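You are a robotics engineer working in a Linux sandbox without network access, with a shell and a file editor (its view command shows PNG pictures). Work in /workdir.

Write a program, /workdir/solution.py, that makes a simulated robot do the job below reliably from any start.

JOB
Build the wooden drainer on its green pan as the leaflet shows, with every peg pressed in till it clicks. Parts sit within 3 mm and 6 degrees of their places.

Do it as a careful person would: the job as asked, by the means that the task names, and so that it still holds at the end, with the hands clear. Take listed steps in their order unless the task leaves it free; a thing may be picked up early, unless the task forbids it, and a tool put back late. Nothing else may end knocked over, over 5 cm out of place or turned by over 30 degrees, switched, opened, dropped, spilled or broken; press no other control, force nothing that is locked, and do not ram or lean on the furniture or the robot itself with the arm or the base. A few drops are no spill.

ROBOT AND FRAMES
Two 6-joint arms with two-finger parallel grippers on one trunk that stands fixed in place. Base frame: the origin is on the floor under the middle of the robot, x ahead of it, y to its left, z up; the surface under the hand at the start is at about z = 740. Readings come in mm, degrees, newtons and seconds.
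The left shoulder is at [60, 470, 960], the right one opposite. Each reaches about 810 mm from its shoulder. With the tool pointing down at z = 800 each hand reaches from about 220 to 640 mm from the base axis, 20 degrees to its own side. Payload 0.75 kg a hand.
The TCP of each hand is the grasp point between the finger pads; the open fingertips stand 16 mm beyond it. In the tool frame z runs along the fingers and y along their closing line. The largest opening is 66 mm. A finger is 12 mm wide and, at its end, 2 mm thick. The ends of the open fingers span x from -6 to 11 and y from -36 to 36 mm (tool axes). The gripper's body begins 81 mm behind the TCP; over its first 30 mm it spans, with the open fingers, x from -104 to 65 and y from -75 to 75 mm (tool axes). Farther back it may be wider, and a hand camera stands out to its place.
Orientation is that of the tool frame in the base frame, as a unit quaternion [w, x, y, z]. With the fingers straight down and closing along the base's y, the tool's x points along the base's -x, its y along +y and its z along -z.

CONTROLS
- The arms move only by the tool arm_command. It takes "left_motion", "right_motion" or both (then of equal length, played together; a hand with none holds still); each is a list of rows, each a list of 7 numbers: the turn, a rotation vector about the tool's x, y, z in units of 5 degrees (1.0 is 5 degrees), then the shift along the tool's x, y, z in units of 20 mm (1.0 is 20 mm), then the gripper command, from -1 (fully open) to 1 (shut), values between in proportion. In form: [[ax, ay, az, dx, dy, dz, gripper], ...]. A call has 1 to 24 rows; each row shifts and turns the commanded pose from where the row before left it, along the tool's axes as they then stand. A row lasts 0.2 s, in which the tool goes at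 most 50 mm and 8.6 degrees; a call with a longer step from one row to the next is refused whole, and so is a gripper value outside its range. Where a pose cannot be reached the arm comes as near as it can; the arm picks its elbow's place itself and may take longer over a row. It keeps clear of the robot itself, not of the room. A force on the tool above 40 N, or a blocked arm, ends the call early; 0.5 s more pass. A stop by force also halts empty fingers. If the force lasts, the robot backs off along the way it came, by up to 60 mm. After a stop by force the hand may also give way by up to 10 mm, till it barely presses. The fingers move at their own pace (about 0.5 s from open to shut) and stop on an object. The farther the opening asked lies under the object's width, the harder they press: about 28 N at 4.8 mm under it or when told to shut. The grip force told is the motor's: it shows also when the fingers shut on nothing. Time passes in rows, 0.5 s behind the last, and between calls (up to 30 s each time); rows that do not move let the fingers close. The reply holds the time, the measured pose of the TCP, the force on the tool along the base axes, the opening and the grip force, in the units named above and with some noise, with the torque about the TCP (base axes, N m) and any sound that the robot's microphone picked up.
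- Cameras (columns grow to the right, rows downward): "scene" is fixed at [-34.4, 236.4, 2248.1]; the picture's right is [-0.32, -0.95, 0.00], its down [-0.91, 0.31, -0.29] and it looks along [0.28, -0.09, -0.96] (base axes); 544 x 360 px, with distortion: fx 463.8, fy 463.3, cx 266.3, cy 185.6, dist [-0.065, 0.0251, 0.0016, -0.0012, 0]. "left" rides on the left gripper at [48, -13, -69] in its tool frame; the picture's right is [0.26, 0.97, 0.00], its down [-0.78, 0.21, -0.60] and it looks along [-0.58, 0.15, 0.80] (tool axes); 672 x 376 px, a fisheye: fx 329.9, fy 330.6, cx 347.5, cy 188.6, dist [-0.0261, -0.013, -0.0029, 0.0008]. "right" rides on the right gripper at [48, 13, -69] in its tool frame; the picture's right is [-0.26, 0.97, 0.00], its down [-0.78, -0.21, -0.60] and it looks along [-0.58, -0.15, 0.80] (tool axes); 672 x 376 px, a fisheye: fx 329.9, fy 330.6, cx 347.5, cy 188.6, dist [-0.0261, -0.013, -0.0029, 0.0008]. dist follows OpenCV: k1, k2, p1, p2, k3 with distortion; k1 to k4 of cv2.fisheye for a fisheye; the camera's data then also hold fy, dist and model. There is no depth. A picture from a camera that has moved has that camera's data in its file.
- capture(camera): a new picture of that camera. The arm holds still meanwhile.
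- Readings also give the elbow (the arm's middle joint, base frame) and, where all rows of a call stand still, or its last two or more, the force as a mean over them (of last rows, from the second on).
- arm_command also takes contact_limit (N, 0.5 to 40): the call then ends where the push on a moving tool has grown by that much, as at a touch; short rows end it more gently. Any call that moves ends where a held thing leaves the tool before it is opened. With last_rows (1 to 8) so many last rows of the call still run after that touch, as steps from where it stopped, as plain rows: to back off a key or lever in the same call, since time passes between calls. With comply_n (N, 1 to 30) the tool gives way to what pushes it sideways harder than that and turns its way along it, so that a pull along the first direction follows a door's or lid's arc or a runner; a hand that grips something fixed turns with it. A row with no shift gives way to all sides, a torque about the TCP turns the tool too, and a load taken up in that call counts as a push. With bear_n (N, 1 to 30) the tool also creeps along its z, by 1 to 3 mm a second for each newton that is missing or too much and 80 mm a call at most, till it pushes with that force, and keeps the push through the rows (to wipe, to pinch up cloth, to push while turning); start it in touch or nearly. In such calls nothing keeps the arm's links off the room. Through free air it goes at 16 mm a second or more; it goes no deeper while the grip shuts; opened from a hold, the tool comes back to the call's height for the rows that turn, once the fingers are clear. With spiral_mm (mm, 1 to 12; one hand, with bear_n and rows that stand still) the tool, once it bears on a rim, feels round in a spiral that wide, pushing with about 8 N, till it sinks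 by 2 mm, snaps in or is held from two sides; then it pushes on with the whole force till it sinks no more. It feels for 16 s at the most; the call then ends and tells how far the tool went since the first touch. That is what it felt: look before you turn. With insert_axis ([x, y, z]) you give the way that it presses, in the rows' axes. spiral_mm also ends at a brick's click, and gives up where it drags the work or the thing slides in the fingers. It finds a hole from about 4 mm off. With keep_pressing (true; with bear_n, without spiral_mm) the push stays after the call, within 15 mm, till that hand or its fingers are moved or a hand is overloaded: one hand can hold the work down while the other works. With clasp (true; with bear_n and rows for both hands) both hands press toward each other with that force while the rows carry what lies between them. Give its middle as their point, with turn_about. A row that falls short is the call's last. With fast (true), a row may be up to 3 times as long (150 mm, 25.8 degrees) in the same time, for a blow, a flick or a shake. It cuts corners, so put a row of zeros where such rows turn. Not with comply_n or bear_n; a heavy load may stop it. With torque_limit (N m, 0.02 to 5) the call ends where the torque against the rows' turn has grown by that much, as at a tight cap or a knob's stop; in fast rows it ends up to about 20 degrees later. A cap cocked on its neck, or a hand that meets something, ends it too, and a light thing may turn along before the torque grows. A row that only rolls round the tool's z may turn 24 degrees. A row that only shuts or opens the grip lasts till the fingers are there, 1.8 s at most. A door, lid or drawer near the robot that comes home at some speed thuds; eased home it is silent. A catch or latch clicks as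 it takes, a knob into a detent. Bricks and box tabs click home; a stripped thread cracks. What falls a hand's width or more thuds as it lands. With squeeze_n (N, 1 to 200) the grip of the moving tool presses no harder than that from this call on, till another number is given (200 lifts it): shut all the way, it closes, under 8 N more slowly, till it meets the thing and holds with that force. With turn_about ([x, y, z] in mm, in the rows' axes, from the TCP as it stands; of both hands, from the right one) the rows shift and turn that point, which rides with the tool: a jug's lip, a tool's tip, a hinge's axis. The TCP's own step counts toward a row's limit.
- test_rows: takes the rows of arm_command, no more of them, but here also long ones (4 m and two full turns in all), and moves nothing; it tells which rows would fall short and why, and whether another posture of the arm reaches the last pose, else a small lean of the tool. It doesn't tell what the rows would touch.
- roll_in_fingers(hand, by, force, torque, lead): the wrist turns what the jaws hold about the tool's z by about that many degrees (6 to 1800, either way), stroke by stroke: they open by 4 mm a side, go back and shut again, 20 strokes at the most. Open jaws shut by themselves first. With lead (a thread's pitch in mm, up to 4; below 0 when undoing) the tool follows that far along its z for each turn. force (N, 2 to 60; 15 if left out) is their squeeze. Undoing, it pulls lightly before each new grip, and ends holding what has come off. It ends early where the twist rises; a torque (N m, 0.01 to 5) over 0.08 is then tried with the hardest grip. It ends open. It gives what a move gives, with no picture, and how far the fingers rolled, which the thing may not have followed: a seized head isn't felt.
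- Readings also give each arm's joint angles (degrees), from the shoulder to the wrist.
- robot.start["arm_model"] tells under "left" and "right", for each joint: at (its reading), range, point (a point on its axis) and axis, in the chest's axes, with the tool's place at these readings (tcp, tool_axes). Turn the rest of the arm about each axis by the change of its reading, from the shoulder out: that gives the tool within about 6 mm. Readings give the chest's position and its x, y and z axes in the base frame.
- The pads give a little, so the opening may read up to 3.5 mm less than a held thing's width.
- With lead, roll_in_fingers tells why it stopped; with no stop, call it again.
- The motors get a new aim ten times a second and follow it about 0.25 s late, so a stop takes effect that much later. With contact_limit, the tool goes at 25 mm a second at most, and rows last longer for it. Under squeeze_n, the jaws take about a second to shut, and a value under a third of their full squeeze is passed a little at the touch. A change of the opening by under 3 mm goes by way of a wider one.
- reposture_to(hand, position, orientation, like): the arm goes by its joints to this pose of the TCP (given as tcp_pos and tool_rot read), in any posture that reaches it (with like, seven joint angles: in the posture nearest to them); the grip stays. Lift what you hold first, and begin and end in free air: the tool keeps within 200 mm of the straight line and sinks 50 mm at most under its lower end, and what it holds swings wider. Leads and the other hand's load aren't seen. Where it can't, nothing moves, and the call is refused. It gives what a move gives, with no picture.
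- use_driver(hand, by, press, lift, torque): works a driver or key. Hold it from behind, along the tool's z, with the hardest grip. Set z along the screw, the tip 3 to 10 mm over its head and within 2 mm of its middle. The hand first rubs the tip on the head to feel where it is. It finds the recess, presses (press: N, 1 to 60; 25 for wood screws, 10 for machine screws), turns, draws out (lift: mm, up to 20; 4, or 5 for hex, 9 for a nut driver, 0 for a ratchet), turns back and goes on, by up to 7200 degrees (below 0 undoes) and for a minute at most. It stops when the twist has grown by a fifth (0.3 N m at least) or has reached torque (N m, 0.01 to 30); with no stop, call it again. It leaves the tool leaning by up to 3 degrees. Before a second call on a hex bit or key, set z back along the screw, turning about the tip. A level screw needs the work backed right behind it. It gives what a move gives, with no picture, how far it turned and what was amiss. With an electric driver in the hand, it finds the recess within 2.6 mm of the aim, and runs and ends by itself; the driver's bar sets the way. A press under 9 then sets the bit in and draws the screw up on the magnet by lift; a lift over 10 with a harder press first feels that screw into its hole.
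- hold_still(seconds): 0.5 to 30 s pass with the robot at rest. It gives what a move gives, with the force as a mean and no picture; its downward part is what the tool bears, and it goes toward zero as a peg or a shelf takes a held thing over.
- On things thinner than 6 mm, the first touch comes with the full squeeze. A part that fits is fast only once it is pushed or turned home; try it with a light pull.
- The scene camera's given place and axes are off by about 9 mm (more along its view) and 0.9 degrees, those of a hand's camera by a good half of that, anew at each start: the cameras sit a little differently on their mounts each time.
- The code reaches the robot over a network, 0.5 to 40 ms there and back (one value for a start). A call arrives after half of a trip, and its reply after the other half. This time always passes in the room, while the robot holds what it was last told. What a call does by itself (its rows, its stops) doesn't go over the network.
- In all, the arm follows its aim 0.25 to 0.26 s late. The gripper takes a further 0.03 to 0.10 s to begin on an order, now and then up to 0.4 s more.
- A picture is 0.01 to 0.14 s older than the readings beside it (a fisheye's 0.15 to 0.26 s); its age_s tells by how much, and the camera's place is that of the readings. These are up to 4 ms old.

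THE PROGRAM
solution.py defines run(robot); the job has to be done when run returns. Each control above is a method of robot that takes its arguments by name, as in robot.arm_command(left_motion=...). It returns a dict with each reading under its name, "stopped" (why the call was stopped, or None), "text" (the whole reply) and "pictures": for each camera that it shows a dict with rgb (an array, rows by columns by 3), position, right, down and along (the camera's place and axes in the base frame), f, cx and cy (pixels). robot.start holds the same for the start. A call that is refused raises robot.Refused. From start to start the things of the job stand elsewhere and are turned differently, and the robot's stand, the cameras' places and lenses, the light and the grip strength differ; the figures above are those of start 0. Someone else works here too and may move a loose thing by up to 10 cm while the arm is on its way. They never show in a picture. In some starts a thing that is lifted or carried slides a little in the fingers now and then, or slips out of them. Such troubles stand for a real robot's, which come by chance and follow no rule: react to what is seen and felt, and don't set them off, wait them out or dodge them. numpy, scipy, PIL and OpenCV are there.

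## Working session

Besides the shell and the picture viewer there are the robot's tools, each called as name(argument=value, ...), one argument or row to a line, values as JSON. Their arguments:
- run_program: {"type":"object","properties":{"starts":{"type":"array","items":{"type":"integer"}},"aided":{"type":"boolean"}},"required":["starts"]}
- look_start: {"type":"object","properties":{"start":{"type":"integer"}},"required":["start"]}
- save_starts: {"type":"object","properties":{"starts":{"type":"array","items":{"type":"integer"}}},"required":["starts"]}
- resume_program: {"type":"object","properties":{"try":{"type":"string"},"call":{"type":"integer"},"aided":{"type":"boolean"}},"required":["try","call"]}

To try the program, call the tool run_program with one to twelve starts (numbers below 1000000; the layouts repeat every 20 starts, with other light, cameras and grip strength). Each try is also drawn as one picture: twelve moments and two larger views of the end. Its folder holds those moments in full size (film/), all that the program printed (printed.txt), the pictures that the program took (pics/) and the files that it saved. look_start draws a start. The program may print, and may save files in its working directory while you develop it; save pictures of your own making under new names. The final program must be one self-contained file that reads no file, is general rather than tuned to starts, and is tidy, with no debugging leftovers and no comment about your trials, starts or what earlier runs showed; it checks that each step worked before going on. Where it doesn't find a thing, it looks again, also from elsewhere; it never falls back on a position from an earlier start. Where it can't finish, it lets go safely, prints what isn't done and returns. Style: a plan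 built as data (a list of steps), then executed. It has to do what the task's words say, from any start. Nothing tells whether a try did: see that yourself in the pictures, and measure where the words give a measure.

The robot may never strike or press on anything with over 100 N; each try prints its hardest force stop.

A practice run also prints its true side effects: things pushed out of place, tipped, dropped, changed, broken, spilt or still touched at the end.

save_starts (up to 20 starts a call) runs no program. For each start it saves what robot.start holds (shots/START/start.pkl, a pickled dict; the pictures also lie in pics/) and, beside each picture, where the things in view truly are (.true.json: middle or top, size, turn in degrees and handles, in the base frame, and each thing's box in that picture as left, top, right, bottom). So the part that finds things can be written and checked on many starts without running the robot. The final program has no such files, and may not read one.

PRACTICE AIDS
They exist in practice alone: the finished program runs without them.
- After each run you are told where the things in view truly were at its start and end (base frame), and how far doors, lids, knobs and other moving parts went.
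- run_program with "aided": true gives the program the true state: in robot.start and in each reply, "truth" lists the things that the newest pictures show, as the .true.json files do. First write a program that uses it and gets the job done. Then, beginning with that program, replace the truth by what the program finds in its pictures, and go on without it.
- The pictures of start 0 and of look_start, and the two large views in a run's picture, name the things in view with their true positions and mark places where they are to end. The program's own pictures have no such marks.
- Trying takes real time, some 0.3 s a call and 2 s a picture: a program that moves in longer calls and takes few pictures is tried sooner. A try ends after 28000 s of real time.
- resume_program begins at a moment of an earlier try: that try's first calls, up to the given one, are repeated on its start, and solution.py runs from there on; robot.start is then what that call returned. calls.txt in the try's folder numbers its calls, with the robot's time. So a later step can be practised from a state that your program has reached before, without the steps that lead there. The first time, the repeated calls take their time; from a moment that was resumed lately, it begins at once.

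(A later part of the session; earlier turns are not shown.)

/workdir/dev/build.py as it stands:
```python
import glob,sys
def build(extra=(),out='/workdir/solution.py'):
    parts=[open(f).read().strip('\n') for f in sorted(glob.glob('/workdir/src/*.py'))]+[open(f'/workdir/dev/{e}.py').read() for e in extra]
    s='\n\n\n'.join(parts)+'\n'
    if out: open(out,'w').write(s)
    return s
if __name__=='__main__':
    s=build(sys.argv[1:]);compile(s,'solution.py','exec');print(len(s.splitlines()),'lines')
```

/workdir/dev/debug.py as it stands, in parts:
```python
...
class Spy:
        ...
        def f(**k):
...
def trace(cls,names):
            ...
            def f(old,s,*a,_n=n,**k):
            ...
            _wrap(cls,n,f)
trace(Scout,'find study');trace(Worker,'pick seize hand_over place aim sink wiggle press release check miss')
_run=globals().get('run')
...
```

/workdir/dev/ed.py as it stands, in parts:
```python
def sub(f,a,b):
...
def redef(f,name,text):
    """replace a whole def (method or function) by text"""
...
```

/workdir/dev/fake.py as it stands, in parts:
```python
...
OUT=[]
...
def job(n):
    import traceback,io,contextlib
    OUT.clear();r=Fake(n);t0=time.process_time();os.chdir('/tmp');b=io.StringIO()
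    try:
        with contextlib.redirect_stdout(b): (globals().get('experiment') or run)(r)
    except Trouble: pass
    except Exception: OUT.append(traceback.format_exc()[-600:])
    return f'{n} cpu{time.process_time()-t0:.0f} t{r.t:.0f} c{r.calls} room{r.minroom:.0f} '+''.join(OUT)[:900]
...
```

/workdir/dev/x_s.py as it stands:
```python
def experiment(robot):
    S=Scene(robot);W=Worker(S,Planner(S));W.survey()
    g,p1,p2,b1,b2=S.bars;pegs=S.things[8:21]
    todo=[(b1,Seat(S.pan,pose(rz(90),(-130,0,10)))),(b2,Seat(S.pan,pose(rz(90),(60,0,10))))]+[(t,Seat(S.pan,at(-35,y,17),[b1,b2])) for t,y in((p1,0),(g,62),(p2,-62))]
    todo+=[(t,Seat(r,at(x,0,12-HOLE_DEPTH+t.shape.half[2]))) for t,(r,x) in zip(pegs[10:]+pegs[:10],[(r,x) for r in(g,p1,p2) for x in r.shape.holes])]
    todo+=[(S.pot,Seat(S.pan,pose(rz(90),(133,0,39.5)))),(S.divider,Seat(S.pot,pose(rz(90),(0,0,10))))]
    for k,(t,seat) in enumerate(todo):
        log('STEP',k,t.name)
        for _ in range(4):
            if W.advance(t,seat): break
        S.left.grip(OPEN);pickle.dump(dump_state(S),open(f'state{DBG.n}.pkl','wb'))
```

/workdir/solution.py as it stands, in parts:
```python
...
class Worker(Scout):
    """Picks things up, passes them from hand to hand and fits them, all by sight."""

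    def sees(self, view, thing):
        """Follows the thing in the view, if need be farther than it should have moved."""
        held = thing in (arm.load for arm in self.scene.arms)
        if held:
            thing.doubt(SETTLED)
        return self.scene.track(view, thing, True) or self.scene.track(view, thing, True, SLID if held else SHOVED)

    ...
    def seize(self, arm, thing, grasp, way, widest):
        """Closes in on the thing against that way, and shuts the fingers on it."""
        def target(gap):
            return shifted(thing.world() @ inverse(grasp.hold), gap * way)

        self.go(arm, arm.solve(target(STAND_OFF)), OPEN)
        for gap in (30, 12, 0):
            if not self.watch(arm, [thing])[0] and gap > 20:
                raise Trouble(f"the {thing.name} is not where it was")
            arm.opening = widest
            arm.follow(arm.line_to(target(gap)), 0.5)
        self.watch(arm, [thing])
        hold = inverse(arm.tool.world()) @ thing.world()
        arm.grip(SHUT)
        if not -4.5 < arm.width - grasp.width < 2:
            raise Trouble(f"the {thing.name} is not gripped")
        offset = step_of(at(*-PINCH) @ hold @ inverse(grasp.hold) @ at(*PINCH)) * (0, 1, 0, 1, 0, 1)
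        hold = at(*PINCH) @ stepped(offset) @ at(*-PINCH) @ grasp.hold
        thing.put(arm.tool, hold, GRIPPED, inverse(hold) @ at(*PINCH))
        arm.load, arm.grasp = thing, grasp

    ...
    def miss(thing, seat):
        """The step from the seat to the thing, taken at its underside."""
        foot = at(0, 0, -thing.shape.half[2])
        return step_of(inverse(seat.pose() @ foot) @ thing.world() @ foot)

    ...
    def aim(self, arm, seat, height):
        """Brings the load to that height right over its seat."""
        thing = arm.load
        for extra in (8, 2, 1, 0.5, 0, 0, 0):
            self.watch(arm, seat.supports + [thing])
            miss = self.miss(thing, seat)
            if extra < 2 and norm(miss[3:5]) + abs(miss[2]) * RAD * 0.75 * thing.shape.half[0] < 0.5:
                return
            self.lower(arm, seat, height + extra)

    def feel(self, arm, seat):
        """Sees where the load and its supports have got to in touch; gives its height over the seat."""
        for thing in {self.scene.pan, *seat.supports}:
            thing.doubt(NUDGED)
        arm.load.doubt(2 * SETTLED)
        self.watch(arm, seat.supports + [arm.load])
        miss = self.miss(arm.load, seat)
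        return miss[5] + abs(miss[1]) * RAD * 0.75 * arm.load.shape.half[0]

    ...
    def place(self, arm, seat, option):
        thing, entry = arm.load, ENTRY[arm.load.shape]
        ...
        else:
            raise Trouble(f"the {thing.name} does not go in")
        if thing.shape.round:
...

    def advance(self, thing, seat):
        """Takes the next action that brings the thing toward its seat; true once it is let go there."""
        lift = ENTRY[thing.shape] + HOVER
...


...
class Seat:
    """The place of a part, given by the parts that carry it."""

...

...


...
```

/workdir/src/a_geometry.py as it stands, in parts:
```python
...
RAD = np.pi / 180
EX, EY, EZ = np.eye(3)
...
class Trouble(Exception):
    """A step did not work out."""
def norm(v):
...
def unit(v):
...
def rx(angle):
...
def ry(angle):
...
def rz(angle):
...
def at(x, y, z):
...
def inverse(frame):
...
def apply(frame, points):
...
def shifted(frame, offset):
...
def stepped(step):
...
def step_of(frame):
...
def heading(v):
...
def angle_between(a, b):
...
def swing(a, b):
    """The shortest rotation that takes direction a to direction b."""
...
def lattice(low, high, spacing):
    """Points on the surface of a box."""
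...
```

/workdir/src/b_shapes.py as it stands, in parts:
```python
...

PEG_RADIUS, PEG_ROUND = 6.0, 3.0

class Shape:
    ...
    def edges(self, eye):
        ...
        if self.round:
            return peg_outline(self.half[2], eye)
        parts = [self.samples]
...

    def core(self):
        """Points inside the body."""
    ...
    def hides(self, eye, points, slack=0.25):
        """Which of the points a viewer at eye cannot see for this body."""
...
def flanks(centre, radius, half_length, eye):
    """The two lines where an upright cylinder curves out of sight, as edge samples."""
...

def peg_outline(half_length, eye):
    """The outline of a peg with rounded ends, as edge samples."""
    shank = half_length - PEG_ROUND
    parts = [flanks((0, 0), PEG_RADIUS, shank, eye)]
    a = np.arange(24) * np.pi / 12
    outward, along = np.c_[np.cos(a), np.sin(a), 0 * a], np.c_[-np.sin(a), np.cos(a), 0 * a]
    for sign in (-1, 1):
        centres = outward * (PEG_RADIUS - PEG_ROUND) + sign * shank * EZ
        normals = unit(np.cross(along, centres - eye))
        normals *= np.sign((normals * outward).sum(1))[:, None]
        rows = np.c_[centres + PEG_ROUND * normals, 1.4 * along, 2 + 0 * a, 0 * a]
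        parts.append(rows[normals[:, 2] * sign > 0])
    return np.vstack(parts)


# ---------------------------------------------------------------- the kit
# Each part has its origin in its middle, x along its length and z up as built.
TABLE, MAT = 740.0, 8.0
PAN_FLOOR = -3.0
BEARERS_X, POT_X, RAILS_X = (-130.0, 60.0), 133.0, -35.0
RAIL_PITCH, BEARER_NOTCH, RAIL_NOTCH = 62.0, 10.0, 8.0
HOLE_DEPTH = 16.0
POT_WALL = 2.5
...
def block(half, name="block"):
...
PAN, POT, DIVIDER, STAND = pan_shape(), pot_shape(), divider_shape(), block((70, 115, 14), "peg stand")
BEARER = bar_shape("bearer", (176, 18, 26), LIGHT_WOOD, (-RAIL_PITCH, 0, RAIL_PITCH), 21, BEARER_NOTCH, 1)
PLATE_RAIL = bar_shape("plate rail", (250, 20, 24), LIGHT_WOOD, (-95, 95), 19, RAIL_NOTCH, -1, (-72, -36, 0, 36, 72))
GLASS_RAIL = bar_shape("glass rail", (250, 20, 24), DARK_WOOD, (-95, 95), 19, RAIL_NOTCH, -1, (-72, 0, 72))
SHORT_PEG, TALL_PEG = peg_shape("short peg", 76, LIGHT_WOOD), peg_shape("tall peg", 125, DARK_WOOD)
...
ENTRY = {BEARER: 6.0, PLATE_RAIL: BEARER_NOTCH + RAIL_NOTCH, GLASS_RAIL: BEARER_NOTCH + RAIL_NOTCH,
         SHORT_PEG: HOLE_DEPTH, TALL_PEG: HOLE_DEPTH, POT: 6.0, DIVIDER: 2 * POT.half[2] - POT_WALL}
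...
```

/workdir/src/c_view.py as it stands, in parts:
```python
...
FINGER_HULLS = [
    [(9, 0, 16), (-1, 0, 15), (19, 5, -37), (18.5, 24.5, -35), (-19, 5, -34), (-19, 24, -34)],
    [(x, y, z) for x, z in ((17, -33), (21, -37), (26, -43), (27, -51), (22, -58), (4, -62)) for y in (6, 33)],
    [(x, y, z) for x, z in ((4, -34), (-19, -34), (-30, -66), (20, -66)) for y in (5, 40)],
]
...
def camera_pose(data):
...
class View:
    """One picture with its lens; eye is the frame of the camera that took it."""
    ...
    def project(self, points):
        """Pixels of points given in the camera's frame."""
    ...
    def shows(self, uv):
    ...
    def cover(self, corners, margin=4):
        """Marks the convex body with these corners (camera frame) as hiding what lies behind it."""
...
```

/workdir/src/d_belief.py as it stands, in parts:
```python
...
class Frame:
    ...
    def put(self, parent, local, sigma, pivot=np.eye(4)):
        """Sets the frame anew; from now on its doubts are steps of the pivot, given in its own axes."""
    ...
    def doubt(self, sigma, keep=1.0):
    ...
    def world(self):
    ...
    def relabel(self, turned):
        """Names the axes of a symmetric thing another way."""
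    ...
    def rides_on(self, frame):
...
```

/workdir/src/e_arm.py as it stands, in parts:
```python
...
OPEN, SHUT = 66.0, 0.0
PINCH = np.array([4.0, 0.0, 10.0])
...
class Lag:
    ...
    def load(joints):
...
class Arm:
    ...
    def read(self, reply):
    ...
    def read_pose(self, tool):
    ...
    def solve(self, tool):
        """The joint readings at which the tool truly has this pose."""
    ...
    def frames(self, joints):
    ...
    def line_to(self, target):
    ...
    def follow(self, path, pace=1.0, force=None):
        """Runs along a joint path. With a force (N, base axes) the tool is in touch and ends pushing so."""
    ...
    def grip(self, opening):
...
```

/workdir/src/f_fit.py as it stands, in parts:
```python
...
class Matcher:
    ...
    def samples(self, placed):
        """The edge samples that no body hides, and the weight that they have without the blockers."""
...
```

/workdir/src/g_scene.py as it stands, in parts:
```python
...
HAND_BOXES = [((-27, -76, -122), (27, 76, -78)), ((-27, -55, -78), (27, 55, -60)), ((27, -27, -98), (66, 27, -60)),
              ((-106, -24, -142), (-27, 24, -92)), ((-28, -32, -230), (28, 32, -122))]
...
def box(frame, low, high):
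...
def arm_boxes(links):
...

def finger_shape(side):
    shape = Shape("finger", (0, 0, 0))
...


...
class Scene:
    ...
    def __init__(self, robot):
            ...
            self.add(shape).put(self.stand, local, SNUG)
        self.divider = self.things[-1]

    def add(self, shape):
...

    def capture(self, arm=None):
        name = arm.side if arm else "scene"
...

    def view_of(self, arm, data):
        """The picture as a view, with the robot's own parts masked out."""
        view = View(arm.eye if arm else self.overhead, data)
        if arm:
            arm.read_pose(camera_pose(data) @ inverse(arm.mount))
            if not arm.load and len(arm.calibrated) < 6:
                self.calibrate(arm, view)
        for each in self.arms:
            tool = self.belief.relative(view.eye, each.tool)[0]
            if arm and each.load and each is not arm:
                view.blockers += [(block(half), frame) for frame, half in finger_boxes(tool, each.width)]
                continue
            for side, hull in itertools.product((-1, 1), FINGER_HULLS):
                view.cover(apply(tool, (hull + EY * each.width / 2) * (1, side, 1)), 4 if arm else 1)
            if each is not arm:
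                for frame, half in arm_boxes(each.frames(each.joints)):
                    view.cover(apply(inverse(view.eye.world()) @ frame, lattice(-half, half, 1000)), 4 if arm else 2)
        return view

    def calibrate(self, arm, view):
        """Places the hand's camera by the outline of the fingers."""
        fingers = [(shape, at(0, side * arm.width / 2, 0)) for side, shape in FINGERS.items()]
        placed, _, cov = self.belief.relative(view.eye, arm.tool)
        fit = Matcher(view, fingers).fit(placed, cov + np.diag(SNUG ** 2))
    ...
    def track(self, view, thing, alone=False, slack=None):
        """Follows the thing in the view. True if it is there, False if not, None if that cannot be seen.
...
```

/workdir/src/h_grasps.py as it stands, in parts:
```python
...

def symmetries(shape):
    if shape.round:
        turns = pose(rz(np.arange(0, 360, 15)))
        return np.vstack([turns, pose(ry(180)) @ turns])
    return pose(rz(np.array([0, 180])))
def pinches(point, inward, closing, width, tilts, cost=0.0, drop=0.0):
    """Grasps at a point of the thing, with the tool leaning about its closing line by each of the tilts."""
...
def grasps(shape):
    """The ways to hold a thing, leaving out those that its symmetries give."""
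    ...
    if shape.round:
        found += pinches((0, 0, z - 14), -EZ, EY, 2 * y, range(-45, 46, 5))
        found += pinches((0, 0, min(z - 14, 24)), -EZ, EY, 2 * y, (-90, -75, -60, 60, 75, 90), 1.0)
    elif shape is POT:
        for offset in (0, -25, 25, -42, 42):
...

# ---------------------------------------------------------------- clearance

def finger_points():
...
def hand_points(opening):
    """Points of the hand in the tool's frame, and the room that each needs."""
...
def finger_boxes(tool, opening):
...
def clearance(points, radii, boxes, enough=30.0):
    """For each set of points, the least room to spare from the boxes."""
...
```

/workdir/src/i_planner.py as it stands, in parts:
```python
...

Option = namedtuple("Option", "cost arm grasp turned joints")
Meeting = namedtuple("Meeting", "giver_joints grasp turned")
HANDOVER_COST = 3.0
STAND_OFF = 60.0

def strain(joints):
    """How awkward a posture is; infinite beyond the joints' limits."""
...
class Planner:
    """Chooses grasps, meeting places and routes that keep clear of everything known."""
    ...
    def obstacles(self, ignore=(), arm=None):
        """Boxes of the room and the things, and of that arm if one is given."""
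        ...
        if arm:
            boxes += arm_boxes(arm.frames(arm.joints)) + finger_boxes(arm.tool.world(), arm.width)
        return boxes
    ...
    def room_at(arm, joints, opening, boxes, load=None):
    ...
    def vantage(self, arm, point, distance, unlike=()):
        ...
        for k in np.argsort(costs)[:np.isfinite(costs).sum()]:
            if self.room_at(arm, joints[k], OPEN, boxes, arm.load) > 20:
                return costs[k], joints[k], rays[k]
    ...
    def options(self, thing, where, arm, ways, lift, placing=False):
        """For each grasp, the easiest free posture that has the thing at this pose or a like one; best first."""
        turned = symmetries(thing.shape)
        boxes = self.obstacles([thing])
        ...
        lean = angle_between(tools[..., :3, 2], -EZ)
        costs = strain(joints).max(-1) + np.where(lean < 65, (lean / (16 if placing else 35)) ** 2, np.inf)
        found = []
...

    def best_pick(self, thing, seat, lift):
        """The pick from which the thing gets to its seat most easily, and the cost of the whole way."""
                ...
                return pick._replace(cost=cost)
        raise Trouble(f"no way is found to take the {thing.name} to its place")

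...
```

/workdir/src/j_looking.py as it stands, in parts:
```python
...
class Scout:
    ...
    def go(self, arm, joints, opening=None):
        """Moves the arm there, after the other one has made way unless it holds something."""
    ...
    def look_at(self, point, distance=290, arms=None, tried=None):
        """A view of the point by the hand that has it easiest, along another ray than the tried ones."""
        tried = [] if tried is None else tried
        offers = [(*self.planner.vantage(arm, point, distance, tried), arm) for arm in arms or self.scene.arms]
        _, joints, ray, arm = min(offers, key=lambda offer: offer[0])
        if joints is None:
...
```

View /workdir/view/a.png

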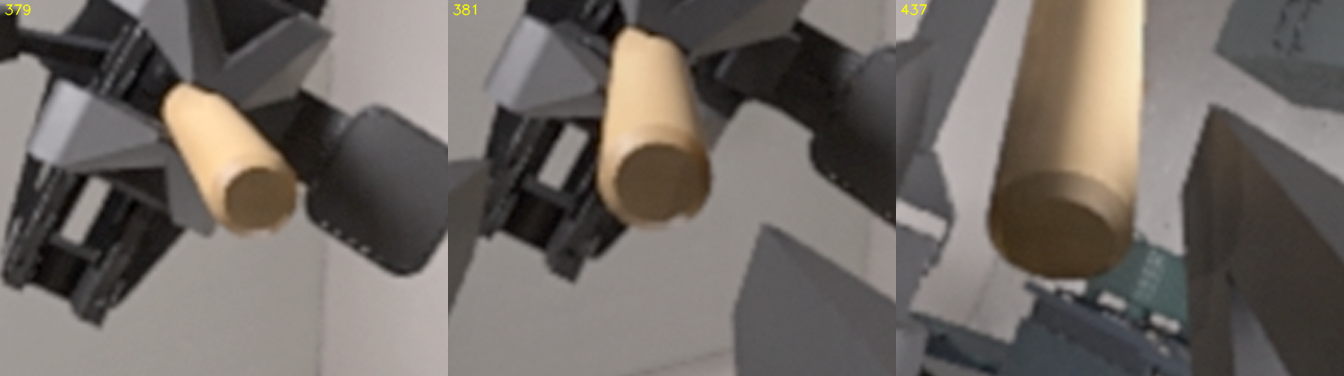

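```bash
cd /workdir; python - <<'E'
exec(open('dev/ed.py').read())
sub('b','PEG_RADIUS, PEG_ROUND = 6.0, 3.0','PEG_RADIUS, PEG_ROUND, PEG_CHAMFER = 6.0, 3.0, 1.5')
redef('b','peg_outline','''
def peg_outline(half_length, eye):
    """The edges of a peg, rounded at its top and chamfered at its foot, as samples."""
    a = np.arange(24) * np.pi / 12
    outward, along = np.c_[np.cos(a), np.sin(a), 0 * a], np.c_[-np.sin(a), np.cos(a), 0 * a]
    centres = outward * (PEG_RADIUS - PEG_ROUND) + (half_length - PEG_ROUND) * EZ
    normals = unit(np.cross(along, centres - eye))
    normals *= np.sign((normals * outward).sum(1))[:, None]
    rings = [(centres + PEG_ROUND * normals, 2 * (normals[:, 2] > 0))]
    for face, inset in ((outward, PEG_CHAMFER * EZ), (-EZ, -PEG_CHAMFER * outward)):
        points = outward * PEG_RADIUS - half_length * EZ + inset
        facing = sum(((eye - points) * normal).sum(1) > 0 for normal in (face, outward - EZ))
        rings.append((points, np.choose(facing, (0, 2, 1))))
    return np.vstack([flanks((0, 0), PEG_RADIUS, half_length - PEG_ROUND, eye)]
                     + [np.c_[points, 1.4 * along, weights, 0 * a][weights > 0] for points, weights in rings])
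''')
sub('b','PAN_FLOOR = -3.0','PAN_FLOOR = -2.5')
sub('b','HOLE_DEPTH = 16.0','HOLE_DEPTH = 14.0')
redef('h','symmetries','''
def symmetries(shape):
    return pose(rz(np.arange(0, 360, 15 if shape.round else 180)))
''')
sub('h','''range(-45, 46, 5))
        found += pinches((0, 0, min(z - 14, 24)), -EZ, EY, 2 * y, (-90, -75, -60, 60, 75, 90), 1.0)''','''range(-45, 46, 5))
        for height in (z - 14, 0, 14 - z):
            found += pinches((0, 0, height), -EZ, EY, 2 * y, (-115, -90, -65, 65, 90, 115), 1.0)''')
sub('h','''# ---------------------------------------------------------------- clearance
''','''def relay_grasps(shape):
    """Grasps from below and from the side, which leave the top free for the other hand."""
    x, y, z = shape.half
    found = []
    for closing in (EY, -EY):
        found += pinches((x / 2 if x > 40 else 0, 0, 12 - z), EZ, closing, 2 * y, (0,))
        found += pinches((max(0, x - 14), 0, -2), -EX, closing, 2 * y, (0,))
    return found


# ---------------------------------------------------------------- clearance
''')
sub('i','''Option = namedtuple("Option", "cost arm grasp turned joints")''','''Option = namedtuple("Option", "cost arm grasp turned joints", defaults=(None, None))''')
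sub('i','HANDOVER_COST = 3.0','HANDOVER_COST = 1.5')
sub('i','(16 if placing else 35)','(22 if placing else 35)')
redef('i','vantage','''
    def vantage(self, arm, points, distance, slant, unlike=(), busy=()):
        """Joints from which the hand's camera sees the points, from about that far and that much aslant.

        It avoids the rays tried before, and the busy boxes. The answer is its cost, the joints and the ray.
        """
        other, middle = self.scene.other(arm), points.mean(0)
        bearings, slants, rolls, distances = np.random.default_rng(0).uniform(
            (-130, -10, -180, 0.85 * distance), (130, 75, 180, distance + 160), (6000, 4)).T
        sights = rz(heading(middle - arm.base.local[:3, 3]) + bearings) @ ry(180 - slants) @ rz(rolls)
        rays = sights[:, :, 2]
        cameras = pose(sights @ rx(-11), middle - distances[:, None] * rays)
        joints = arm.solve(cameras @ inverse(arm.eye.local))
        costs = strain(joints) / 2 + ((slants - slant) / 30) ** 2 + ((distances - distance) / 90) ** 2
        for ray in unlike:
            costs += 3 * np.exp(-(angle_between(rays, ray) / 20) ** 2)
        order = np.argsort(costs)[:min(400, np.isfinite(costs).sum())]
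        shown = arm.sight.shows(arm.sight.project(apply(inverse(cameras[order]), points)))
        boxes, best = self.obstacles([arm.load], other), (np.inf, None, None)
        screens = [(block(half), inverse(frame)) for frame, half in self.obstacles([other.load], other) if frame[2, 3] > TABLE + 35]
        for cost, k, seen in sorted(zip(costs[order] + BLIND_COST * (1 - shown.mean(1)), order, shown)):
            if cost > best[0]:
                break
            if self.room_at(arm, joints[k], OPEN, boxes + list(busy), arm.load) > 25:
                for screen, back in screens if busy else ():
                    seen = seen & ~screen.hides(apply(back, cameras[k, :3, 3]), apply(back, points))
                cost = costs[k] + BLIND_COST * (1 - seen.mean())
                best = min(best, (cost, joints[k], rays[k]), key=lambda offer: offer[0])
        return best
''')
sub('i','STAND_OFF = 60.0','BLIND_COST = 7.0\nSTAND_OFF = 60.0')
redef('i','best_pick','''
    def best_way(self, thing, seat, lift):
        """The holds by which the thing gets to its seat most easily: their cost, the holds and the meetings between."""
        ways, arms, holder = grasps(thing.shape), self.scene.arms, self.scene.holder(thing)
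        places = [option for arm in arms for option in self.options(thing, seat, arm, ways, lift, True)]
        if holder:
            starts = [Option(0.0, holder, holder.grasp._replace(hold=thing.local))]
            places += [option._replace(cost=option.cost / 2 - 1)
                       for option in self.options(thing, seat, holder, [starts[0].grasp], lift, True)]
        else:
            starts = [option for arm in arms for option in self.options(thing, thing.world(), arm, ways, 35)]
        relays = {arm: [Option(0.0, arm, grasp) for grasp in relay_grasps(thing.shape)] for arm in arms}
        meetings, offers = {}, []
        for start, place in itertools.product(starts, places):
            counts = (1, 3) if start.arm is not place.arm else (0,) if start.grasp is place.grasp else (2, 4)
            offers += [(start.cost + place.cost + HANDOVER_COST * count, count, start, place) for count in counts]

        def meeting(giver, taker):
            if (id(giver), id(taker)) not in meetings:
                meetings[id(giver), id(taker)] = self.meeting(thing, giver, taker)
            return meetings[id(giver), id(taker)]

        def link(giver, count, place):
            """The meetings of so many handovers that end with the placing hold."""
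            for taker in [place] if count == 1 else relays[self.scene.other(giver.arm)]:
                rest = meeting(giver, taker) and ([] if count == 1 else link(taker, count - 1, place))
                if rest is not None:
                    return [meeting(giver, taker)] + rest
            return None

        for cost, count, start, place in sorted(offers, key=lambda offer: offer[0]):
            found = link(start, count, place) if count else []
            if found is not None:
                return Way(cost, start, found, place)
        return None
''')
sub('i','HANDOVER_COST =','Way = namedtuple("Way", "cost start meetings place")\nHANDOVER_COST =')
redef('i','meeting','''
    def meeting(self, thing, giver, taker):
        """Where the giver can hold the thing out, so that the taker gets its grasp."""
        turned, opening = symmetries(thing.shape), min(OPEN, taker.grasp.width + 14)
        takes = giver.grasp.hold @ turned @ inverse(taker.grasp.hold)
        apart = (norm(apply(takes, -90 * EZ) + 90 * EZ) > 100) & (norm(apply(takes, PINCH) - PINCH) > 17)
        turned, takes = turned[apart], takes[apart]
        if not len(takes):
            return None
        hand = [box(pose(), *corners) for corners in HAND_BOXES] + finger_boxes(pose(), giver.grasp.width + 6)
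        points, radii = hand_points(opening)
        room = clearance(apply(takes, points), radii, hand)
        free = room > max(5, min(room.max(), 15) - 2)
        turned, takes = turned[free], takes[free]
        if not len(takes):
            return None
        random = np.random.default_rng(0)
        spots = random.uniform((-40, -120, TABLE + 130), (70, 120, TABLE + 290), (1500, 3)) + self.scene.stand.local[0, 3] * EX
        tools = pose(Rotation.random(len(spots), random).as_matrix(), spots) @ inverse(giver.grasp.hold)
        approach = pose(position=np.outer((0, -STAND_OFF), EZ))
        giving = giver.arm.solve(tools[:, None] @ approach)
        costs = strain(giving).sum(-1) + (norm(giving[:, 0] - giver.arm.joints) / 200) ** 2 + (spots[:, 2] - TABLE) / 300
        best = np.argsort(costs)[:200]
        tools, giving = tools[best], giving[best]
        taking = taker.arm.solve(tools[:, None, None] @ takes[None, :, None] @ approach)
        costs = costs[best, None] + strain(taking).sum(-1)
        boxes = self.obstacles([thing])
        for i, k in zip(*np.unravel_index(np.argsort(costs, None)[:min(60, np.isfinite(costs).sum())], costs.shape)):
            limbs = arm_boxes(giver.arm.frames(giving[i, 0]))[:2]
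            if (self.room_at(giver.arm, giving[i], OPEN, boxes).min() > 20
                    and self.room_at(taker.arm, taking[i, k], OPEN, boxes + limbs).min() > 20
                    and clearance(apply(tools[i] @ giver.grasp.hold, thing.shape.core()), 6, boxes) > 20):
                return Meeting(giving[i, 0], taker.grasp, turned[k])
        return None
''')
sub('g','''    def capture(self''','''    def holder(self, thing):
        return next((arm for arm in self.arms if arm.load is thing), None)

    def capture(self''')
sub('g','''        self.divider = self.things[-1]
''','''        for arm in self.arms:
            arm.sight = View(arm.eye, robot.start["pictures"][arm.side])
            self.calibrate(arm, arm.sight)
            self.cover_fingers(arm.sight, arm)
''')
redef('g','view_of','''
    def view_of(self, arm, data):
        """The picture as a view that knows what the robot's own parts hide."""
        view = View(arm.eye if arm else self.overhead, data)
        if arm:
            arm.read_pose(camera_pose(data) @ inverse(arm.mount))
            if not arm.load and len(arm.calibrated) < 6:
                self.calibrate(arm, view)
            self.cover_fingers(view, arm)
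        for each in self.arms:
            for frame, half in hand_and_arm(each) if each is not arm else ():
                placed = inverse(view.eye.world()) @ frame
                if arm:
                    view.blockers.append((block(half), placed))
                else:
                    view.cover(apply(placed, lattice(-half, half, 1000)), 2)
        return view

    @staticmethod
    def cover_fingers(view, arm):
        for side, hull in itertools.product((-1, 1), FINGER_HULLS):
            view.cover(apply(inverse(arm.eye.local), (hull + EY * arm.width / 2) * (1, side, 1)), 4)
''')
sub('g','''def finger_shape(side):''','''def hand_and_arm(arm):
    return arm_boxes(arm.frames(arm.joints)) + finger_boxes(arm.tool.world(), arm.width)


def finger_shape(side):''')
sub('i','''arm_boxes(arm.frames(arm.joints)) + finger_boxes(arm.tool.world(), arm.width)''','hand_and_arm(arm)')
sub('j','self.planner.vantage(arm, point, distance, tried)','self.planner.vantage(arm, points, distance, 0, tried)')
sub('j','''        tried = [] if tried is None else tried
''','''        tried = [] if tried is None else tried
        points = point + np.vstack([rz(np.arange(0, 360, 30))[:, :, 0] * radius for radius in (25, 70, 115)])
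''')
E
cat > src/k_handling.py <<'E'
# ---------------------------------------------------------------- handling

# How far a thing may move in the fingers (tool axes), a hand under load, and a thing on its support.
GRIPPED = np.array([1.0, 3.0, 1.0, 1.5, 0.6, 2.0])
SETTLED = np.array([0.15, 0.5, 0.15, 0.2, 0.1, 0.3])
SLID = np.array([2.0, 12.0, 2.0, 5.0, 0.6, 7.0])
FLEXED = np.array([0.15, 0.15, 0.15, 0.4, 0.4, 0.4])
NUDGED = np.array([0.05, 0.05, 0.4, 1.0, 1.0, 0.1])
SHOVED = np.array([2.0, 2.0, 3.0, 5.0, 5.0, 3.0])
HOVER = 24.0
LIGHT_PUSH, FIRM_PUSHES = 3.0, (9.0, 14.0, 18.0)
STAGES = {BEARER: (0,), PLATE_RAIL: (12, 2), GLASS_RAIL: (12, 2), SHORT_PEG: (8,), TALL_PEG: (8,), POT: (0,), DIVIDER: (77, 62, 30, 5)}


class Seat:
    """The place of a part, given by the parts that carry it."""

    def __init__(self, parent, local, bearers=()):
        self.parent, self.local, self.bearers = parent, local, list(bearers)
        self.supports = self.bearers or [parent]

    def pose(self, height=0.0):
        where = self.parent.world() @ self.local
        if self.bearers:
            near, far = (apply(bearer.world(), (self.local[1, 3], 0, 7)) for bearer in self.bearers)
            where = pose(swing(where[:3, 0], far - near) @ where[:3, :3], (near + far) / 2)
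        return where @ at(0, 0, height)

    def miss(self, thing):
        """The step from the seat to the thing, taken at its underside."""
        foot = at(0, 0, -thing.shape.half[2])
        return step_of(inverse(self.pose() @ foot) @ thing.world() @ foot)

    def gaps(self, thing):
        """How far the worse end of the thing is beside the seat, and how far above it."""
        miss, lever = self.miss(thing), RAD * 0.75 * thing.shape.half[0]
        return norm(miss[3:5]) + abs(miss[2]) * lever * (not thing.shape.round), miss[5] + abs(miss[1]) * lever


class Worker(Scout):
    """Picks things up, passes them from hand to hand and fits them, all by sight."""

    def sees(self, view, thing):
        """Follows the thing in the view, if need be farther than it should have moved."""
        seen = self.scene.track(view, thing, True)
        if seen is False:
            seen = self.scene.track(view, thing, True, SLID if self.scene.holder(thing) else SHOVED)
        return seen

    def watch(self, arms, things):
        """Follows the things, after what they stand on, in a picture of each hand; tells if the last one is seen."""
        seen = []
        for thing in filter(self.scene.holder, things):
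            thing.doubt(SETTLED)
        for arm in arms:
            view = self.scene.capture(arm)
            for ground in (self.scene.pan, self.scene.stand):
                if any(thing.rides_on(ground) for thing in things):
                    self.scene.track(view, ground)
            seen.append([self.sees(view, thing) for thing in things][-1])
        return any(seen)

    def seize(self, arm, thing, grasp, way, widest):
        """Closes in on the thing against that way, and shuts the fingers on it."""
        def target(gap):
            return shifted(thing.world() @ inverse(grasp.hold), gap * way)

        self.go(arm, arm.solve(target(STAND_OFF)), OPEN)
        for gap in (26, 0):
            if not self.watch([arm], [thing]) and gap:
                raise Trouble(f"the {thing.name} is not where it was")
            arm.opening = widest
            arm.follow(arm.line_to(target(gap)), 0.5)
        self.watch([arm], [thing])
        if norm((target(0) - arm.tool.world())[:3, 3]) > 1.8:
            arm.follow(arm.line_to(target(0)), 0.5)
        hold = inverse(arm.tool.world()) @ thing.world()
        arm.grip(SHUT)
        if not -4.5 < arm.width - grasp.width < 2:
            raise Trouble(f"the {thing.name} is not gripped")
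        offset = step_of(at(*-PINCH) @ hold @ inverse(grasp.hold) @ at(*PINCH)) * (0, 1, 0, 1, 0, 1)
        hold = at(*PINCH) @ stepped(offset) @ at(*-PINCH) @ grasp.hold
        thing.put(arm.tool, hold, GRIPPED, inverse(hold) @ at(*PINCH))
        arm.load, arm.grasp = thing, grasp

    def pick(self, thing, option):
        arm, grasp = option.arm, option.grasp
        thing.relabel(option.turned)
        boxes = self.planner.obstacles([thing])
        openings = np.minimum(OPEN, grasp.width + np.array([24, 18, 13, 9, 6]))
        widest = next((opening for opening in openings if self.planner.room_at(arm, option.joints, opening, boxes) > 2), openings[-1])
        self.seize(arm, thing, grasp, EZ, widest)
        arm.follow(arm.line_to(shifted(arm.tool.world(), 35 * EZ)), 0.3)
        self.watch([arm], [thing])

    def hand_over(self, giver, meeting):
        thing, taker = giver.load, self.scene.other(giver)
        self.go(giver, meeting.giver_joints)
        thing.doubt(GRIPPED)
        self.watch([giver], [thing])
        giver.tool.doubt(3 * FLEXED)
        thing.relabel(meeting.turned)
        way = -(thing.world() @ inverse(meeting.grasp.hold))[:3, 2]
        self.seize(taker, thing, meeting.grasp, way, min(OPEN, meeting.grasp.width + 14))
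        giver.load = None
        giver.grip(min(OPEN, giver.grasp.width + 12))
        giver.follow(giver.line_to(giver.tool.world() @ at(0, 0, -STAND_OFF)), 0.4)
        self.watch([giver, taker], [thing])

    def spot_for(self, arm, seat):
        """Brings the other hand's camera to where it sees the load meet its seat; gives the hands that watch."""
        thing, other = arm.load, self.scene.other(arm)
        half, entry = thing.shape.half, ENTRY[thing.shape]
        points = apply(seat.pose(entry), lattice(-half - (8, 8, 0), (half[0] + 8, half[1] + 8, 14 - half[2]), max(14, half[0] / 4)))
        postures = arm.solve(np.array([seat.pose(height) for height in (0, entry + HOVER + 20)]) @ inverse(thing.local))
        busy = [each for joints in postures for each in arm_boxes(arm.frames(joints))]
        joints = self.planner.vantage(other, points, 150 + half[0] / 2, 50, busy=busy)[1]
        if joints is None:
            return [arm]
        self.go(other, joints, OPEN)
        return [other, arm]

    @staticmethod
    def lower(arm, seat, height, push=None):
        arm.follow(arm.line_to(seat.pose(height) @ inverse(arm.load.local)), 0.25, None if push is None else -push * EZ)

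    def aim(self, eyes, seat, height):
        """Brings the load to that height right over its seat."""
        arm = eyes[-1]
        for extra in (10, 4, 1.5, 1, 0.5, 0, 0, 0, None):
            self.watch(eyes, seat.supports + [arm.load])
            beside, above = seat.gaps(arm.load)
            if extra is None or (above < height + 5 and beside < (0.5 if seat.bearers or arm.load.shape is DIVIDER else 0.8)):
                return
            self.lower(arm, seat, height + extra)

    def feel(self, eyes, seat):
        """Sees where the load and its supports have got to in touch; gives its height over the seat."""
        arm = eyes[-1]
        self.scene.pan.doubt(NUDGED)
        for thing in seat.supports:
            thing.doubt(NUDGED / 2)
        arm.tool.doubt(FLEXED)
        arm.load.doubt(2 * SETTLED)
        self.watch(eyes, seat.supports + [arm.load])
        return seat.gaps(arm.load)[1]

    @staticmethod
    def wiggle(arm, seat, height, radius):
        angles = np.linspace(0, 720, 49)
        ring = rz(angles)[:, :, 0] * radius * np.sin(angles * RAD / 4)[:, None]
        arm.follow(arm.solve(shifted(seat.pose(height) @ inverse(arm.load.local), ring)), radius / 70, -LIGHT_PUSH * EZ)

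    def sink(self, eyes, seat, height):
        """Lowers the load to that height, with small circles where it stands on an edge."""
        self.lower(eyes[-1], seat, height, LIGHT_PUSH)
        for radius in (2, 4, None):
            reached = self.feel(eyes, seat)
            if reached < height + 3 or radius is None:
                return reached < height + 3
            self.wiggle(eyes[-1], seat, max(height, reached - 4), radius)

    def release(self, arm, parent):
        thing = arm.load
        arm.load = None
        thing.put(parent, inverse(parent.world()) @ thing.world(), np.ones(6))
        arm.rest(min(OPEN, arm.grasp.width + 10))
        arm.follow(arm.line_to(shifted(arm.tool.world(), 30 * EZ)), 0.3)
        arm.grip(OPEN)

    def place(self, arm, seat, option):
        thing, entry = arm.load, ENTRY[arm.load.shape]
        thing.relabel(inverse(option.turned))
        self.go(arm, arm.solve(seat.pose(entry + HOVER) @ inverse(thing.local)))
        thing.doubt(GRIPPED / 2)
        eyes, arm.heard = self.spot_for(arm, seat), ""
        for _ in range(4):
            self.aim(eyes, seat, entry + 2.5)
            if all(self.sink(eyes, seat, max(height, arm.grasp.drop)) for height in STAGES[thing.shape]):
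                break
            self.lower(arm, seat, entry + 12)
        else:
            raise Trouble(f"the {thing.name} does not go in")
        for push in FIRM_PUSHES if thing.shape.round else ():
            if "snap" not in arm.heard:
                self.lower(arm, seat, 0, push)
                self.feel(eyes, seat)
        self.release(arm, seat.parent)
        self.watch(eyes, seat.supports + [thing])
        seat.miss(thing)

    def advance(self, thing, seat):
        """Takes the next action that brings the thing toward its seat; true once it is let go there."""
        way, holder = self.planner.best_way(thing, seat.pose(), ENTRY[thing.shape] + HOVER), self.scene.holder(thing)
        if not way:
            raise Trouble(f"no way is found to take the {thing.name} to its place")
        if not holder:
            self.pick(thing, way.start)
        elif way.meetings:
            self.hand_over(holder, way.meetings[0])
        else:
            self.place(holder, seat, way.place)
            return True
        return False
E
python - <<'E'
exec(open('/workdir/dev/ed.py').read())
sub('/workdir/dev/debug.py',"release check miss')","release check spot_for');trace(Seat,'miss')")
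sub('/workdir/dev/x_s.py',"S.divider","S.things[-1]")
s=open('/workdir/dev/x_s.py').read().replace("0,10))))","0,10.5))))").replace("39.5","40");open('/workdir/dev/x_s.py','w').write(s)
sub('/workdir/dev/fake.py',"OUT=[]\n","""OUT=[]
_vt=Planner.vantage
def _van(P,*a,**k): r=_vt(P,*a,**k);OUT.append(f'({r[0]:.0f})');return r
Planner.vantage=_van
""")
E
export OMP_NUM_THREADS=1 OPENBLAS_NUM_THREADS=1; time python dev/fake.py x_s 10 0 11 13
```

```text
10 cpu0 t7 c2 room12 ~~~~~~~~~~^^^
  File "<string>", line 10, in experiment
  File "/workdir/src/k_handling.py", line 194, in advance
    way, holder = self.planner.best_way(thing, seat.pose(), ENTRY[thing.shape] + HOVER), self.scene.holder(thing)
                  ~~~~~~~~~~~~~~~~~~~~~^^^^^^^^^^^^^^^^^^^^^^^^^^^^^^^^^^^^^^^^^^^^^^^^
  File "/workdir/src/i_planner.py", line 119, in best_way
    ways, arms, holder = grasps(thing.shape), self.scene.arms, self.scene.holder(thing)
                                                               ^^^^^^^^^^^^^^^^^
AttributeError: 'Scene' object has no attribute 'holder'

0 cpu0 t7 c2 room18 ~~~~~~~~~~^^^
  File "<string>", line 10, in experiment
  File "/workdir/src/k_handling.py", line 194, in advance
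    way, holder = self.planner.best_way(thing, seat.pose(), ENTRY[thing.shape] + HOVER), self.scene.holder(thing)
                  ~~~~~~~~~~~~~~~~~~~~~^^^^^^^^^^^^^^^^^^^^^^^^^^^^^^^^^^^^^^^^^^^^^^^^
  File "/workdir/src/i_planner.py", line 119, in best_way
    ways, arms, holder = grasps(thing.shape), self.scene.arms, self.scene.holder(thing)
                                                               ^^^^^^^^^^^^^^^^^
AttributeError: 'Scene' object has no attribute 'holder'

11 cpu0 t7 c2 room19 ~~~~~~~~~~^^^
  File "<string>", line 10, in experiment
  File "/workdir/src/k_handling.py", line 194, in advance
    way, holder = self.planner.best_way(thing, seat.pose(), ENTRY[thing.shape] + HOVER), self.scene.holder(thing)
                  ~~~~~~~~~~~~~~~~~~~~~^^^^^^^^^^^^^^^^^^^^^^^^^^^^^^^^^^^^^^^^^^^^^^^^
  File "/workdir/src/i_planner.py", line 119, in best_way
    ways, arms, holder = grasps(thing.shape), self.scene.arms, self.scene.holder(thing)
                                                               ^^^^^^^^^^^^^^^^^
AttributeError: 'Scene' object has no attribute 'holder'

13 cpu0 t7 c2 room19 ~~~~~~~~~~^^^
  File "<string>", line 10, in experiment
  File "/workdir/src/k_handling.py", line 194, in advance
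    way, holder = self.planner.best_way(thing, seat.pose(), ENTRY[thing.shape] + HOVER), self.scene.holder(thing)
                  ~~~~~~~~~~~~~~~~~~~~~^^^^^^^^^^^^^^^^^^^^^^^^^^^^^^^^^^^^^^^^^^^^^^^^
  File "/workdir/src/i_planner.py", line 119, in best_way
    ways, arms, holder = grasps(thing.shape), self.scene.arms, self.scene.holder(thing)
                                                               ^^^^^^^^^^^^^^^^^
AttributeError: 'Scene' object has no attribute 'holder'
Traceback (most recent call last):
  File "<stdin>", line 113, in <module>
  File "<string>", line 9, in redef
AssertionError: ('meeting', 2)

real	0m0.792s
user	0m0.788s
sys	0m0.123s
```

```bash
cd /workdir; cat >> dev/ed.py <<'E'
def _soft(f):
    def g(*a):
        try: f(*a)
        except AssertionError as e:
            import pickle;pickle.dump(a,open('/tmp/failed_edit.pkl','wb'));print('EDIT FAILED',str(e)[:200])
    return g
sub,redef=_soft(sub),_soft(redef)
E
sed -i 's/format_exc()\[-600:\]/format_exc(-1)[-300:]/' dev/fake.py
python - <<'E'
exec(open('dev/ed.py').read())
s=open('src/i_planner.py').read().replace(' meeting(giver, taker)',' meet(giver, taker)').replace('[meeting(giver, taker)]','[meet(giver, taker)]');open('src/i_planner.py','w').write(s)
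redef('i','meeting','''
    def meeting(self, thing, giver, taker):
        """Where the giver can hold the thing out, so that the taker gets its grasp."""
        turned, opening = symmetries(thing.shape), min(OPEN, taker.grasp.width + 14)
        takes = giver.grasp.hold @ turned @ inverse(taker.grasp.hold)
        apart = (norm(apply(takes, -90 * EZ) + 90 * EZ) > 100) & (norm(apply(takes, PINCH) - PINCH) > 17)
        turned, takes = turned[apart], takes[apart]
        if not len(takes):
            return None
        hand = [box(pose(), *corners) for corners in HAND_BOXES] + finger_boxes(pose(), giver.grasp.width + 6)
        points, radii = hand_points(opening)
        room = clearance(apply(takes, points), radii, hand)
        free = room > max(5, min(room.max(), 15) - 2)
        turned, takes = turned[free], takes[free]
        if not len(takes):
            return None
        random = np.random.default_rng(0)
        spots = random.uniform((-40, -120, TABLE + 130), (70, 120, TABLE + 290), (1500, 3)) + self.scene.stand.local[0, 3] * EX
        tools = pose(Rotation.random(len(spots), random).as_matrix(), spots) @ inverse(giver.grasp.hold)
        approach = pose(position=np.outer((0, -STAND_OFF), EZ))
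        giving = giver.arm.solve(tools[:, None] @ approach)
        costs = strain(giving).sum(-1) + (norm(giving[:, 0] - giver.arm.joints) / 200) ** 2 + (spots[:, 2] - TABLE) / 300
        best = np.argsort(costs)[:200]
        tools, giving = tools[best], giving[best]
        taking = taker.arm.solve(tools[:, None, None] @ takes[None, :, None] @ approach)
        costs = costs[best, None] + strain(taking).sum(-1)
        boxes = self.obstacles([thing])
        for i, k in zip(*np.unravel_index(np.argsort(costs, None)[:min(60, np.isfinite(costs).sum())], costs.shape)):
            limbs = arm_boxes(giver.arm.frames(giving[i, 0]))[:2]
            if (self.room_at(giver.arm, giving[i], OPEN, boxes).min() > 20
                    and self.room_at(taker.arm, taking[i, k], OPEN, boxes + limbs).min() > 20
                    and clearance(apply(tools[i] @ giver.grasp.hold, thing.shape.core()), 6, boxes) > 20):
                return Meeting(giving[i, 0], taker.grasp, turned[k])
        return None
''')
sub('g','''    def capture(self''','''    def holder(self, thing):
        return next((arm for arm in self.arms if arm.load is thing), None)

    def capture(self''')
sub('g','''        self.divider = self.things[-1]
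''','''        for arm in self.arms:
            arm.sight = View(arm.eye, robot.start["pictures"][arm.side])
            self.calibrate(arm, arm.sight)
            self.cover_fingers(arm.sight, arm)
''')
redef('g','view_of','''
    def view_of(self, arm, data):
        """The picture as a view that knows what the robot's own parts hide."""
        view = View(arm.eye if arm else self.overhead, data)
        if arm:
            arm.read_pose(camera_pose(data) @ inverse(arm.mount))
            if not arm.load and len(arm.calibrated) < 6:
                self.calibrate(arm, view)
            self.cover_fingers(view, arm)
        for each in self.arms:
            for frame, half in hand_and_arm(each) if each is not arm else ():
                placed = inverse(view.eye.world()) @ frame
                if arm:
                    view.blockers.append((block(half), placed))
                else:
                    view.cover(apply(placed, lattice(-half, half, 1000)), 2)
        return view

    @staticmethod
    def cover_fingers(view, arm):
        for side, hull in itertools.product((-1, 1), FINGER_HULLS):
            view.cover(apply(inverse(arm.eye.local), (hull + EY * arm.width / 2) * (1, side, 1)), 4)
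''')
sub('g','''def finger_shape(side):''','''def hand_and_arm(arm):
    return arm_boxes(arm.frames(arm.joints)) + finger_boxes(arm.tool.world(), arm.width)


def finger_shape(side):''')
sub('i','''arm_boxes(arm.frames(arm.joints)) + finger_boxes(arm.tool.world(), arm.width)''','hand_and_arm(arm)')
sub('j','self.planner.vantage(arm, point, distance, tried)','self.planner.vantage(arm, points, distance, 0, tried)')
sub('j','''        tried = [] if tried is None else tried
''','''        tried = [] if tried is None else tried
        points = point + np.vstack([rz(np.arange(0, 360, 30))[:, :, 0] * radius for radius in (25, 70, 115)])
''')
E
export OMP_NUM_THREADS=1 OPENBLAS_NUM_THREADS=1; time python dev/fake.py x_s 10 0
```

```text
10 cpu19 t308 c273 room2 l(1)0 l(1)8 l(inf)1 l(1)1 l(1)1 rlrlr(inf)23 r(inf)10 rl<the left arm finds no free way>
0 cpu15 t317 c276 room0 l(1)0 l(inf)1 l(1)1 l(0)1 l(inf)1 l(1)29 rlrlr(inf)28 l<the left arm finds no free way>
real	0m19.533s
user	0m34.523s
sys	0m0.230s
```

```bash
cd /workdir; cat > /tmp/t.py <<'E'
__name__='x';exec(open('/workdir/dev/fake.py').read());exec(open('/workdir/dev/x_s.py').read())
_bw=Planner.best_way
def desc(g): h=inverse(g.hold);return f'{apply(h,PINCH)[2]:.0f}/{angle_between(h[:3,2],-EZ)*np.sign(h[2,0]+1e-6):.0f}'
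def bw(P,t,*a):
    w=_bw(P,t,*a)
    if t.shape.round: print(f'{w.cost:.1f}',w.start.arm.side[0],desc(w.start.grasp),[desc(m.grasp) for m in w.meetings],w.place.arm.side[0],f'{w.place.cost:.1f}',w.meetings and w.meetings[0].giver_joints.round(),file=sys.stderr)
    return w
Planner.best_way=bw
_rt=Planner.route
def rt(P,arm,goal,o):
    try: return _rt(P,arm,goal,o)
    except Trouble:
        b=P.obstacles([arm.load],P.scene.other(arm));print('route',arm.joints.round(),goal.round(),P.room_at(arm,np.array([arm.joints,goal]),o,b,arm.load),P.scene.other(arm).joints.round(),arm.load,arm.frames(np.array([arm.joints,goal]))[-1][:,:3,3],file=sys.stderr);raise
Planner.route=rt
print(job(10))
E
export OMP_NUM_THREADS=1 OPENBLAS_NUM_THREADS=1; python /tmp/t.py
```

```text
10 cpu19 t308 c273 room2 l(1)0 l(1)8 l(inf)1 l(1)1 l(1)1 rlrlr(inf)23 r(inf)10 rl<the left arm finds no free way>4.5 r 48/0 ['-50/180', '-2/90', '48/0'] l 0.0 [ 42.   4. 111.  73.  35. -18.]
4.5 r 48/0 ['-50/180', '-2/90', '48/0'] l 0.0 [ 42.   4. 111.  73.  35. -18.]
3.0 l -50/180 ['-2/90', '48/0'] l 0.0 [-39.  37.  68. -52.  77.  -6.]
1.5 r -2/90 ['48/0'] l 0.0 [46. 41. 74. 63. 70. 76.]
3.1 r 49/-30 [] r 2.1 []
0.1 r 48/-30 [] r 0.1 []
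0.7 r 48/-15 [] r 0.5 []
-0.7 r 48/-15 [] r -0.7 []
4.5 r 24/0 ['-2/-90', '-26/180', '24/0'] l 0.0 [36. 34. 66. 47. 90. 19.]
4.5 r 24/0 ['-2/-90', '-26/180', '24/0'] l 0.0 [ 40.   8.  95.  44.  73. -19.]
route [-59.   5. 110.  -1.  33.  -4.] [-64.   8.  93. -17.  33.  12.] [30. -0.] [ 40.   8.  95.  44.  73. -19.] <x.Thing object at 0x7f3d7b4207e0> [[ 295.87   68.83  962.19]
 [ 268.85  -31.28 1059.45]]
```

```bash
cd /workdir; sed -i 's/range(4)/range(8)/' dev/x_s.py; python - <<'E'
exec(open('dev/ed.py').read())
sub('i','distance + 160), (6000','distance + 220), (8000')
sub('i','''        order = np.argsort(costs)[:min(400, np.isfinite(costs).sum())]
''','''        boxes, best = self.obstacles([arm.load], other) + list(busy), (np.inf, None, None)
        order = np.flatnonzero(np.isfinite(costs))
        order = order[clearance(apply(arm.frames(joints[order])[-1], np.outer((-10, -100, -190), EZ)), 45, boxes) > 20]
''')
sub('i','''        boxes, best = self.obstacles([arm.load], other), (np.inf, None, None)
''','')
sub('i','OPEN, boxes + list(busy), arm.load)','OPEN, boxes, arm.load)')
E
export OMP_NUM_THREADS=1 OPENBLAS_NUM_THREADS=1; time python dev/fake.py x_s 10 0 11 13 6 3; python dev/build.py debug x_s
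```

```text
10 cpu14 t350 c320 room2 l(1)0 l(1)8 l(1)1 l(1)1 l(1)1 rlrl(0)4 r(1)23 r(1)10 r<the left arm finds no free way>
0 cpu12 t392 c358 room0 l(0)0 l(1)1 l(1)1 l(0)1 l(2)1 l(1)29 rlrl(0)4 r(1)28 l(1)14 l<the right arm finds no free way>
11 cpu25 t1060 c947 room0 l(0)0 l(2)8 l(1)1 l(1)7 l(1)1 rlrl(0)4 rlrl(0)9 r(1)28 rlrl(1)4 rlrl(1)4 r(1)28 r(1)23 r(1)14 rlrl(1)4 r(1)28 r(1)19 r(1)15 r(1)6 r(1)15 r(1)7 
13 cpu13 t482 c407 room1 l(1)1 l(2)8 l(1)1 l(1)7 l(1)1 rlrl(1)4 rlrl(0)5 rlrl(1)13 l<the right arm finds no free way>
6 cpu13 t404 c340 room2 l(0)0 l(1)1 l(1)1 l(1)1 l(2)1 rlrl(0)4 rlrl(0)1 r(1)<the left arm finds no free way>
3 cpu26 t999 c903 room0 l(0)1 l(2)8 l(1)1 l(0)7 l(2)1 rlrl(0)4 rlrl(0)5 r(1)24 l(0)25 rlrl(1)4 r(1)28 r(1)19 r(1)14 rlrl(1)4 r(1)28 r(1)19 r(1)11 r(1)6 r(1)1 r(1)7 
1831 lines
real	1m4.222s
user	1m42.423s
sys	0m0.488s
```

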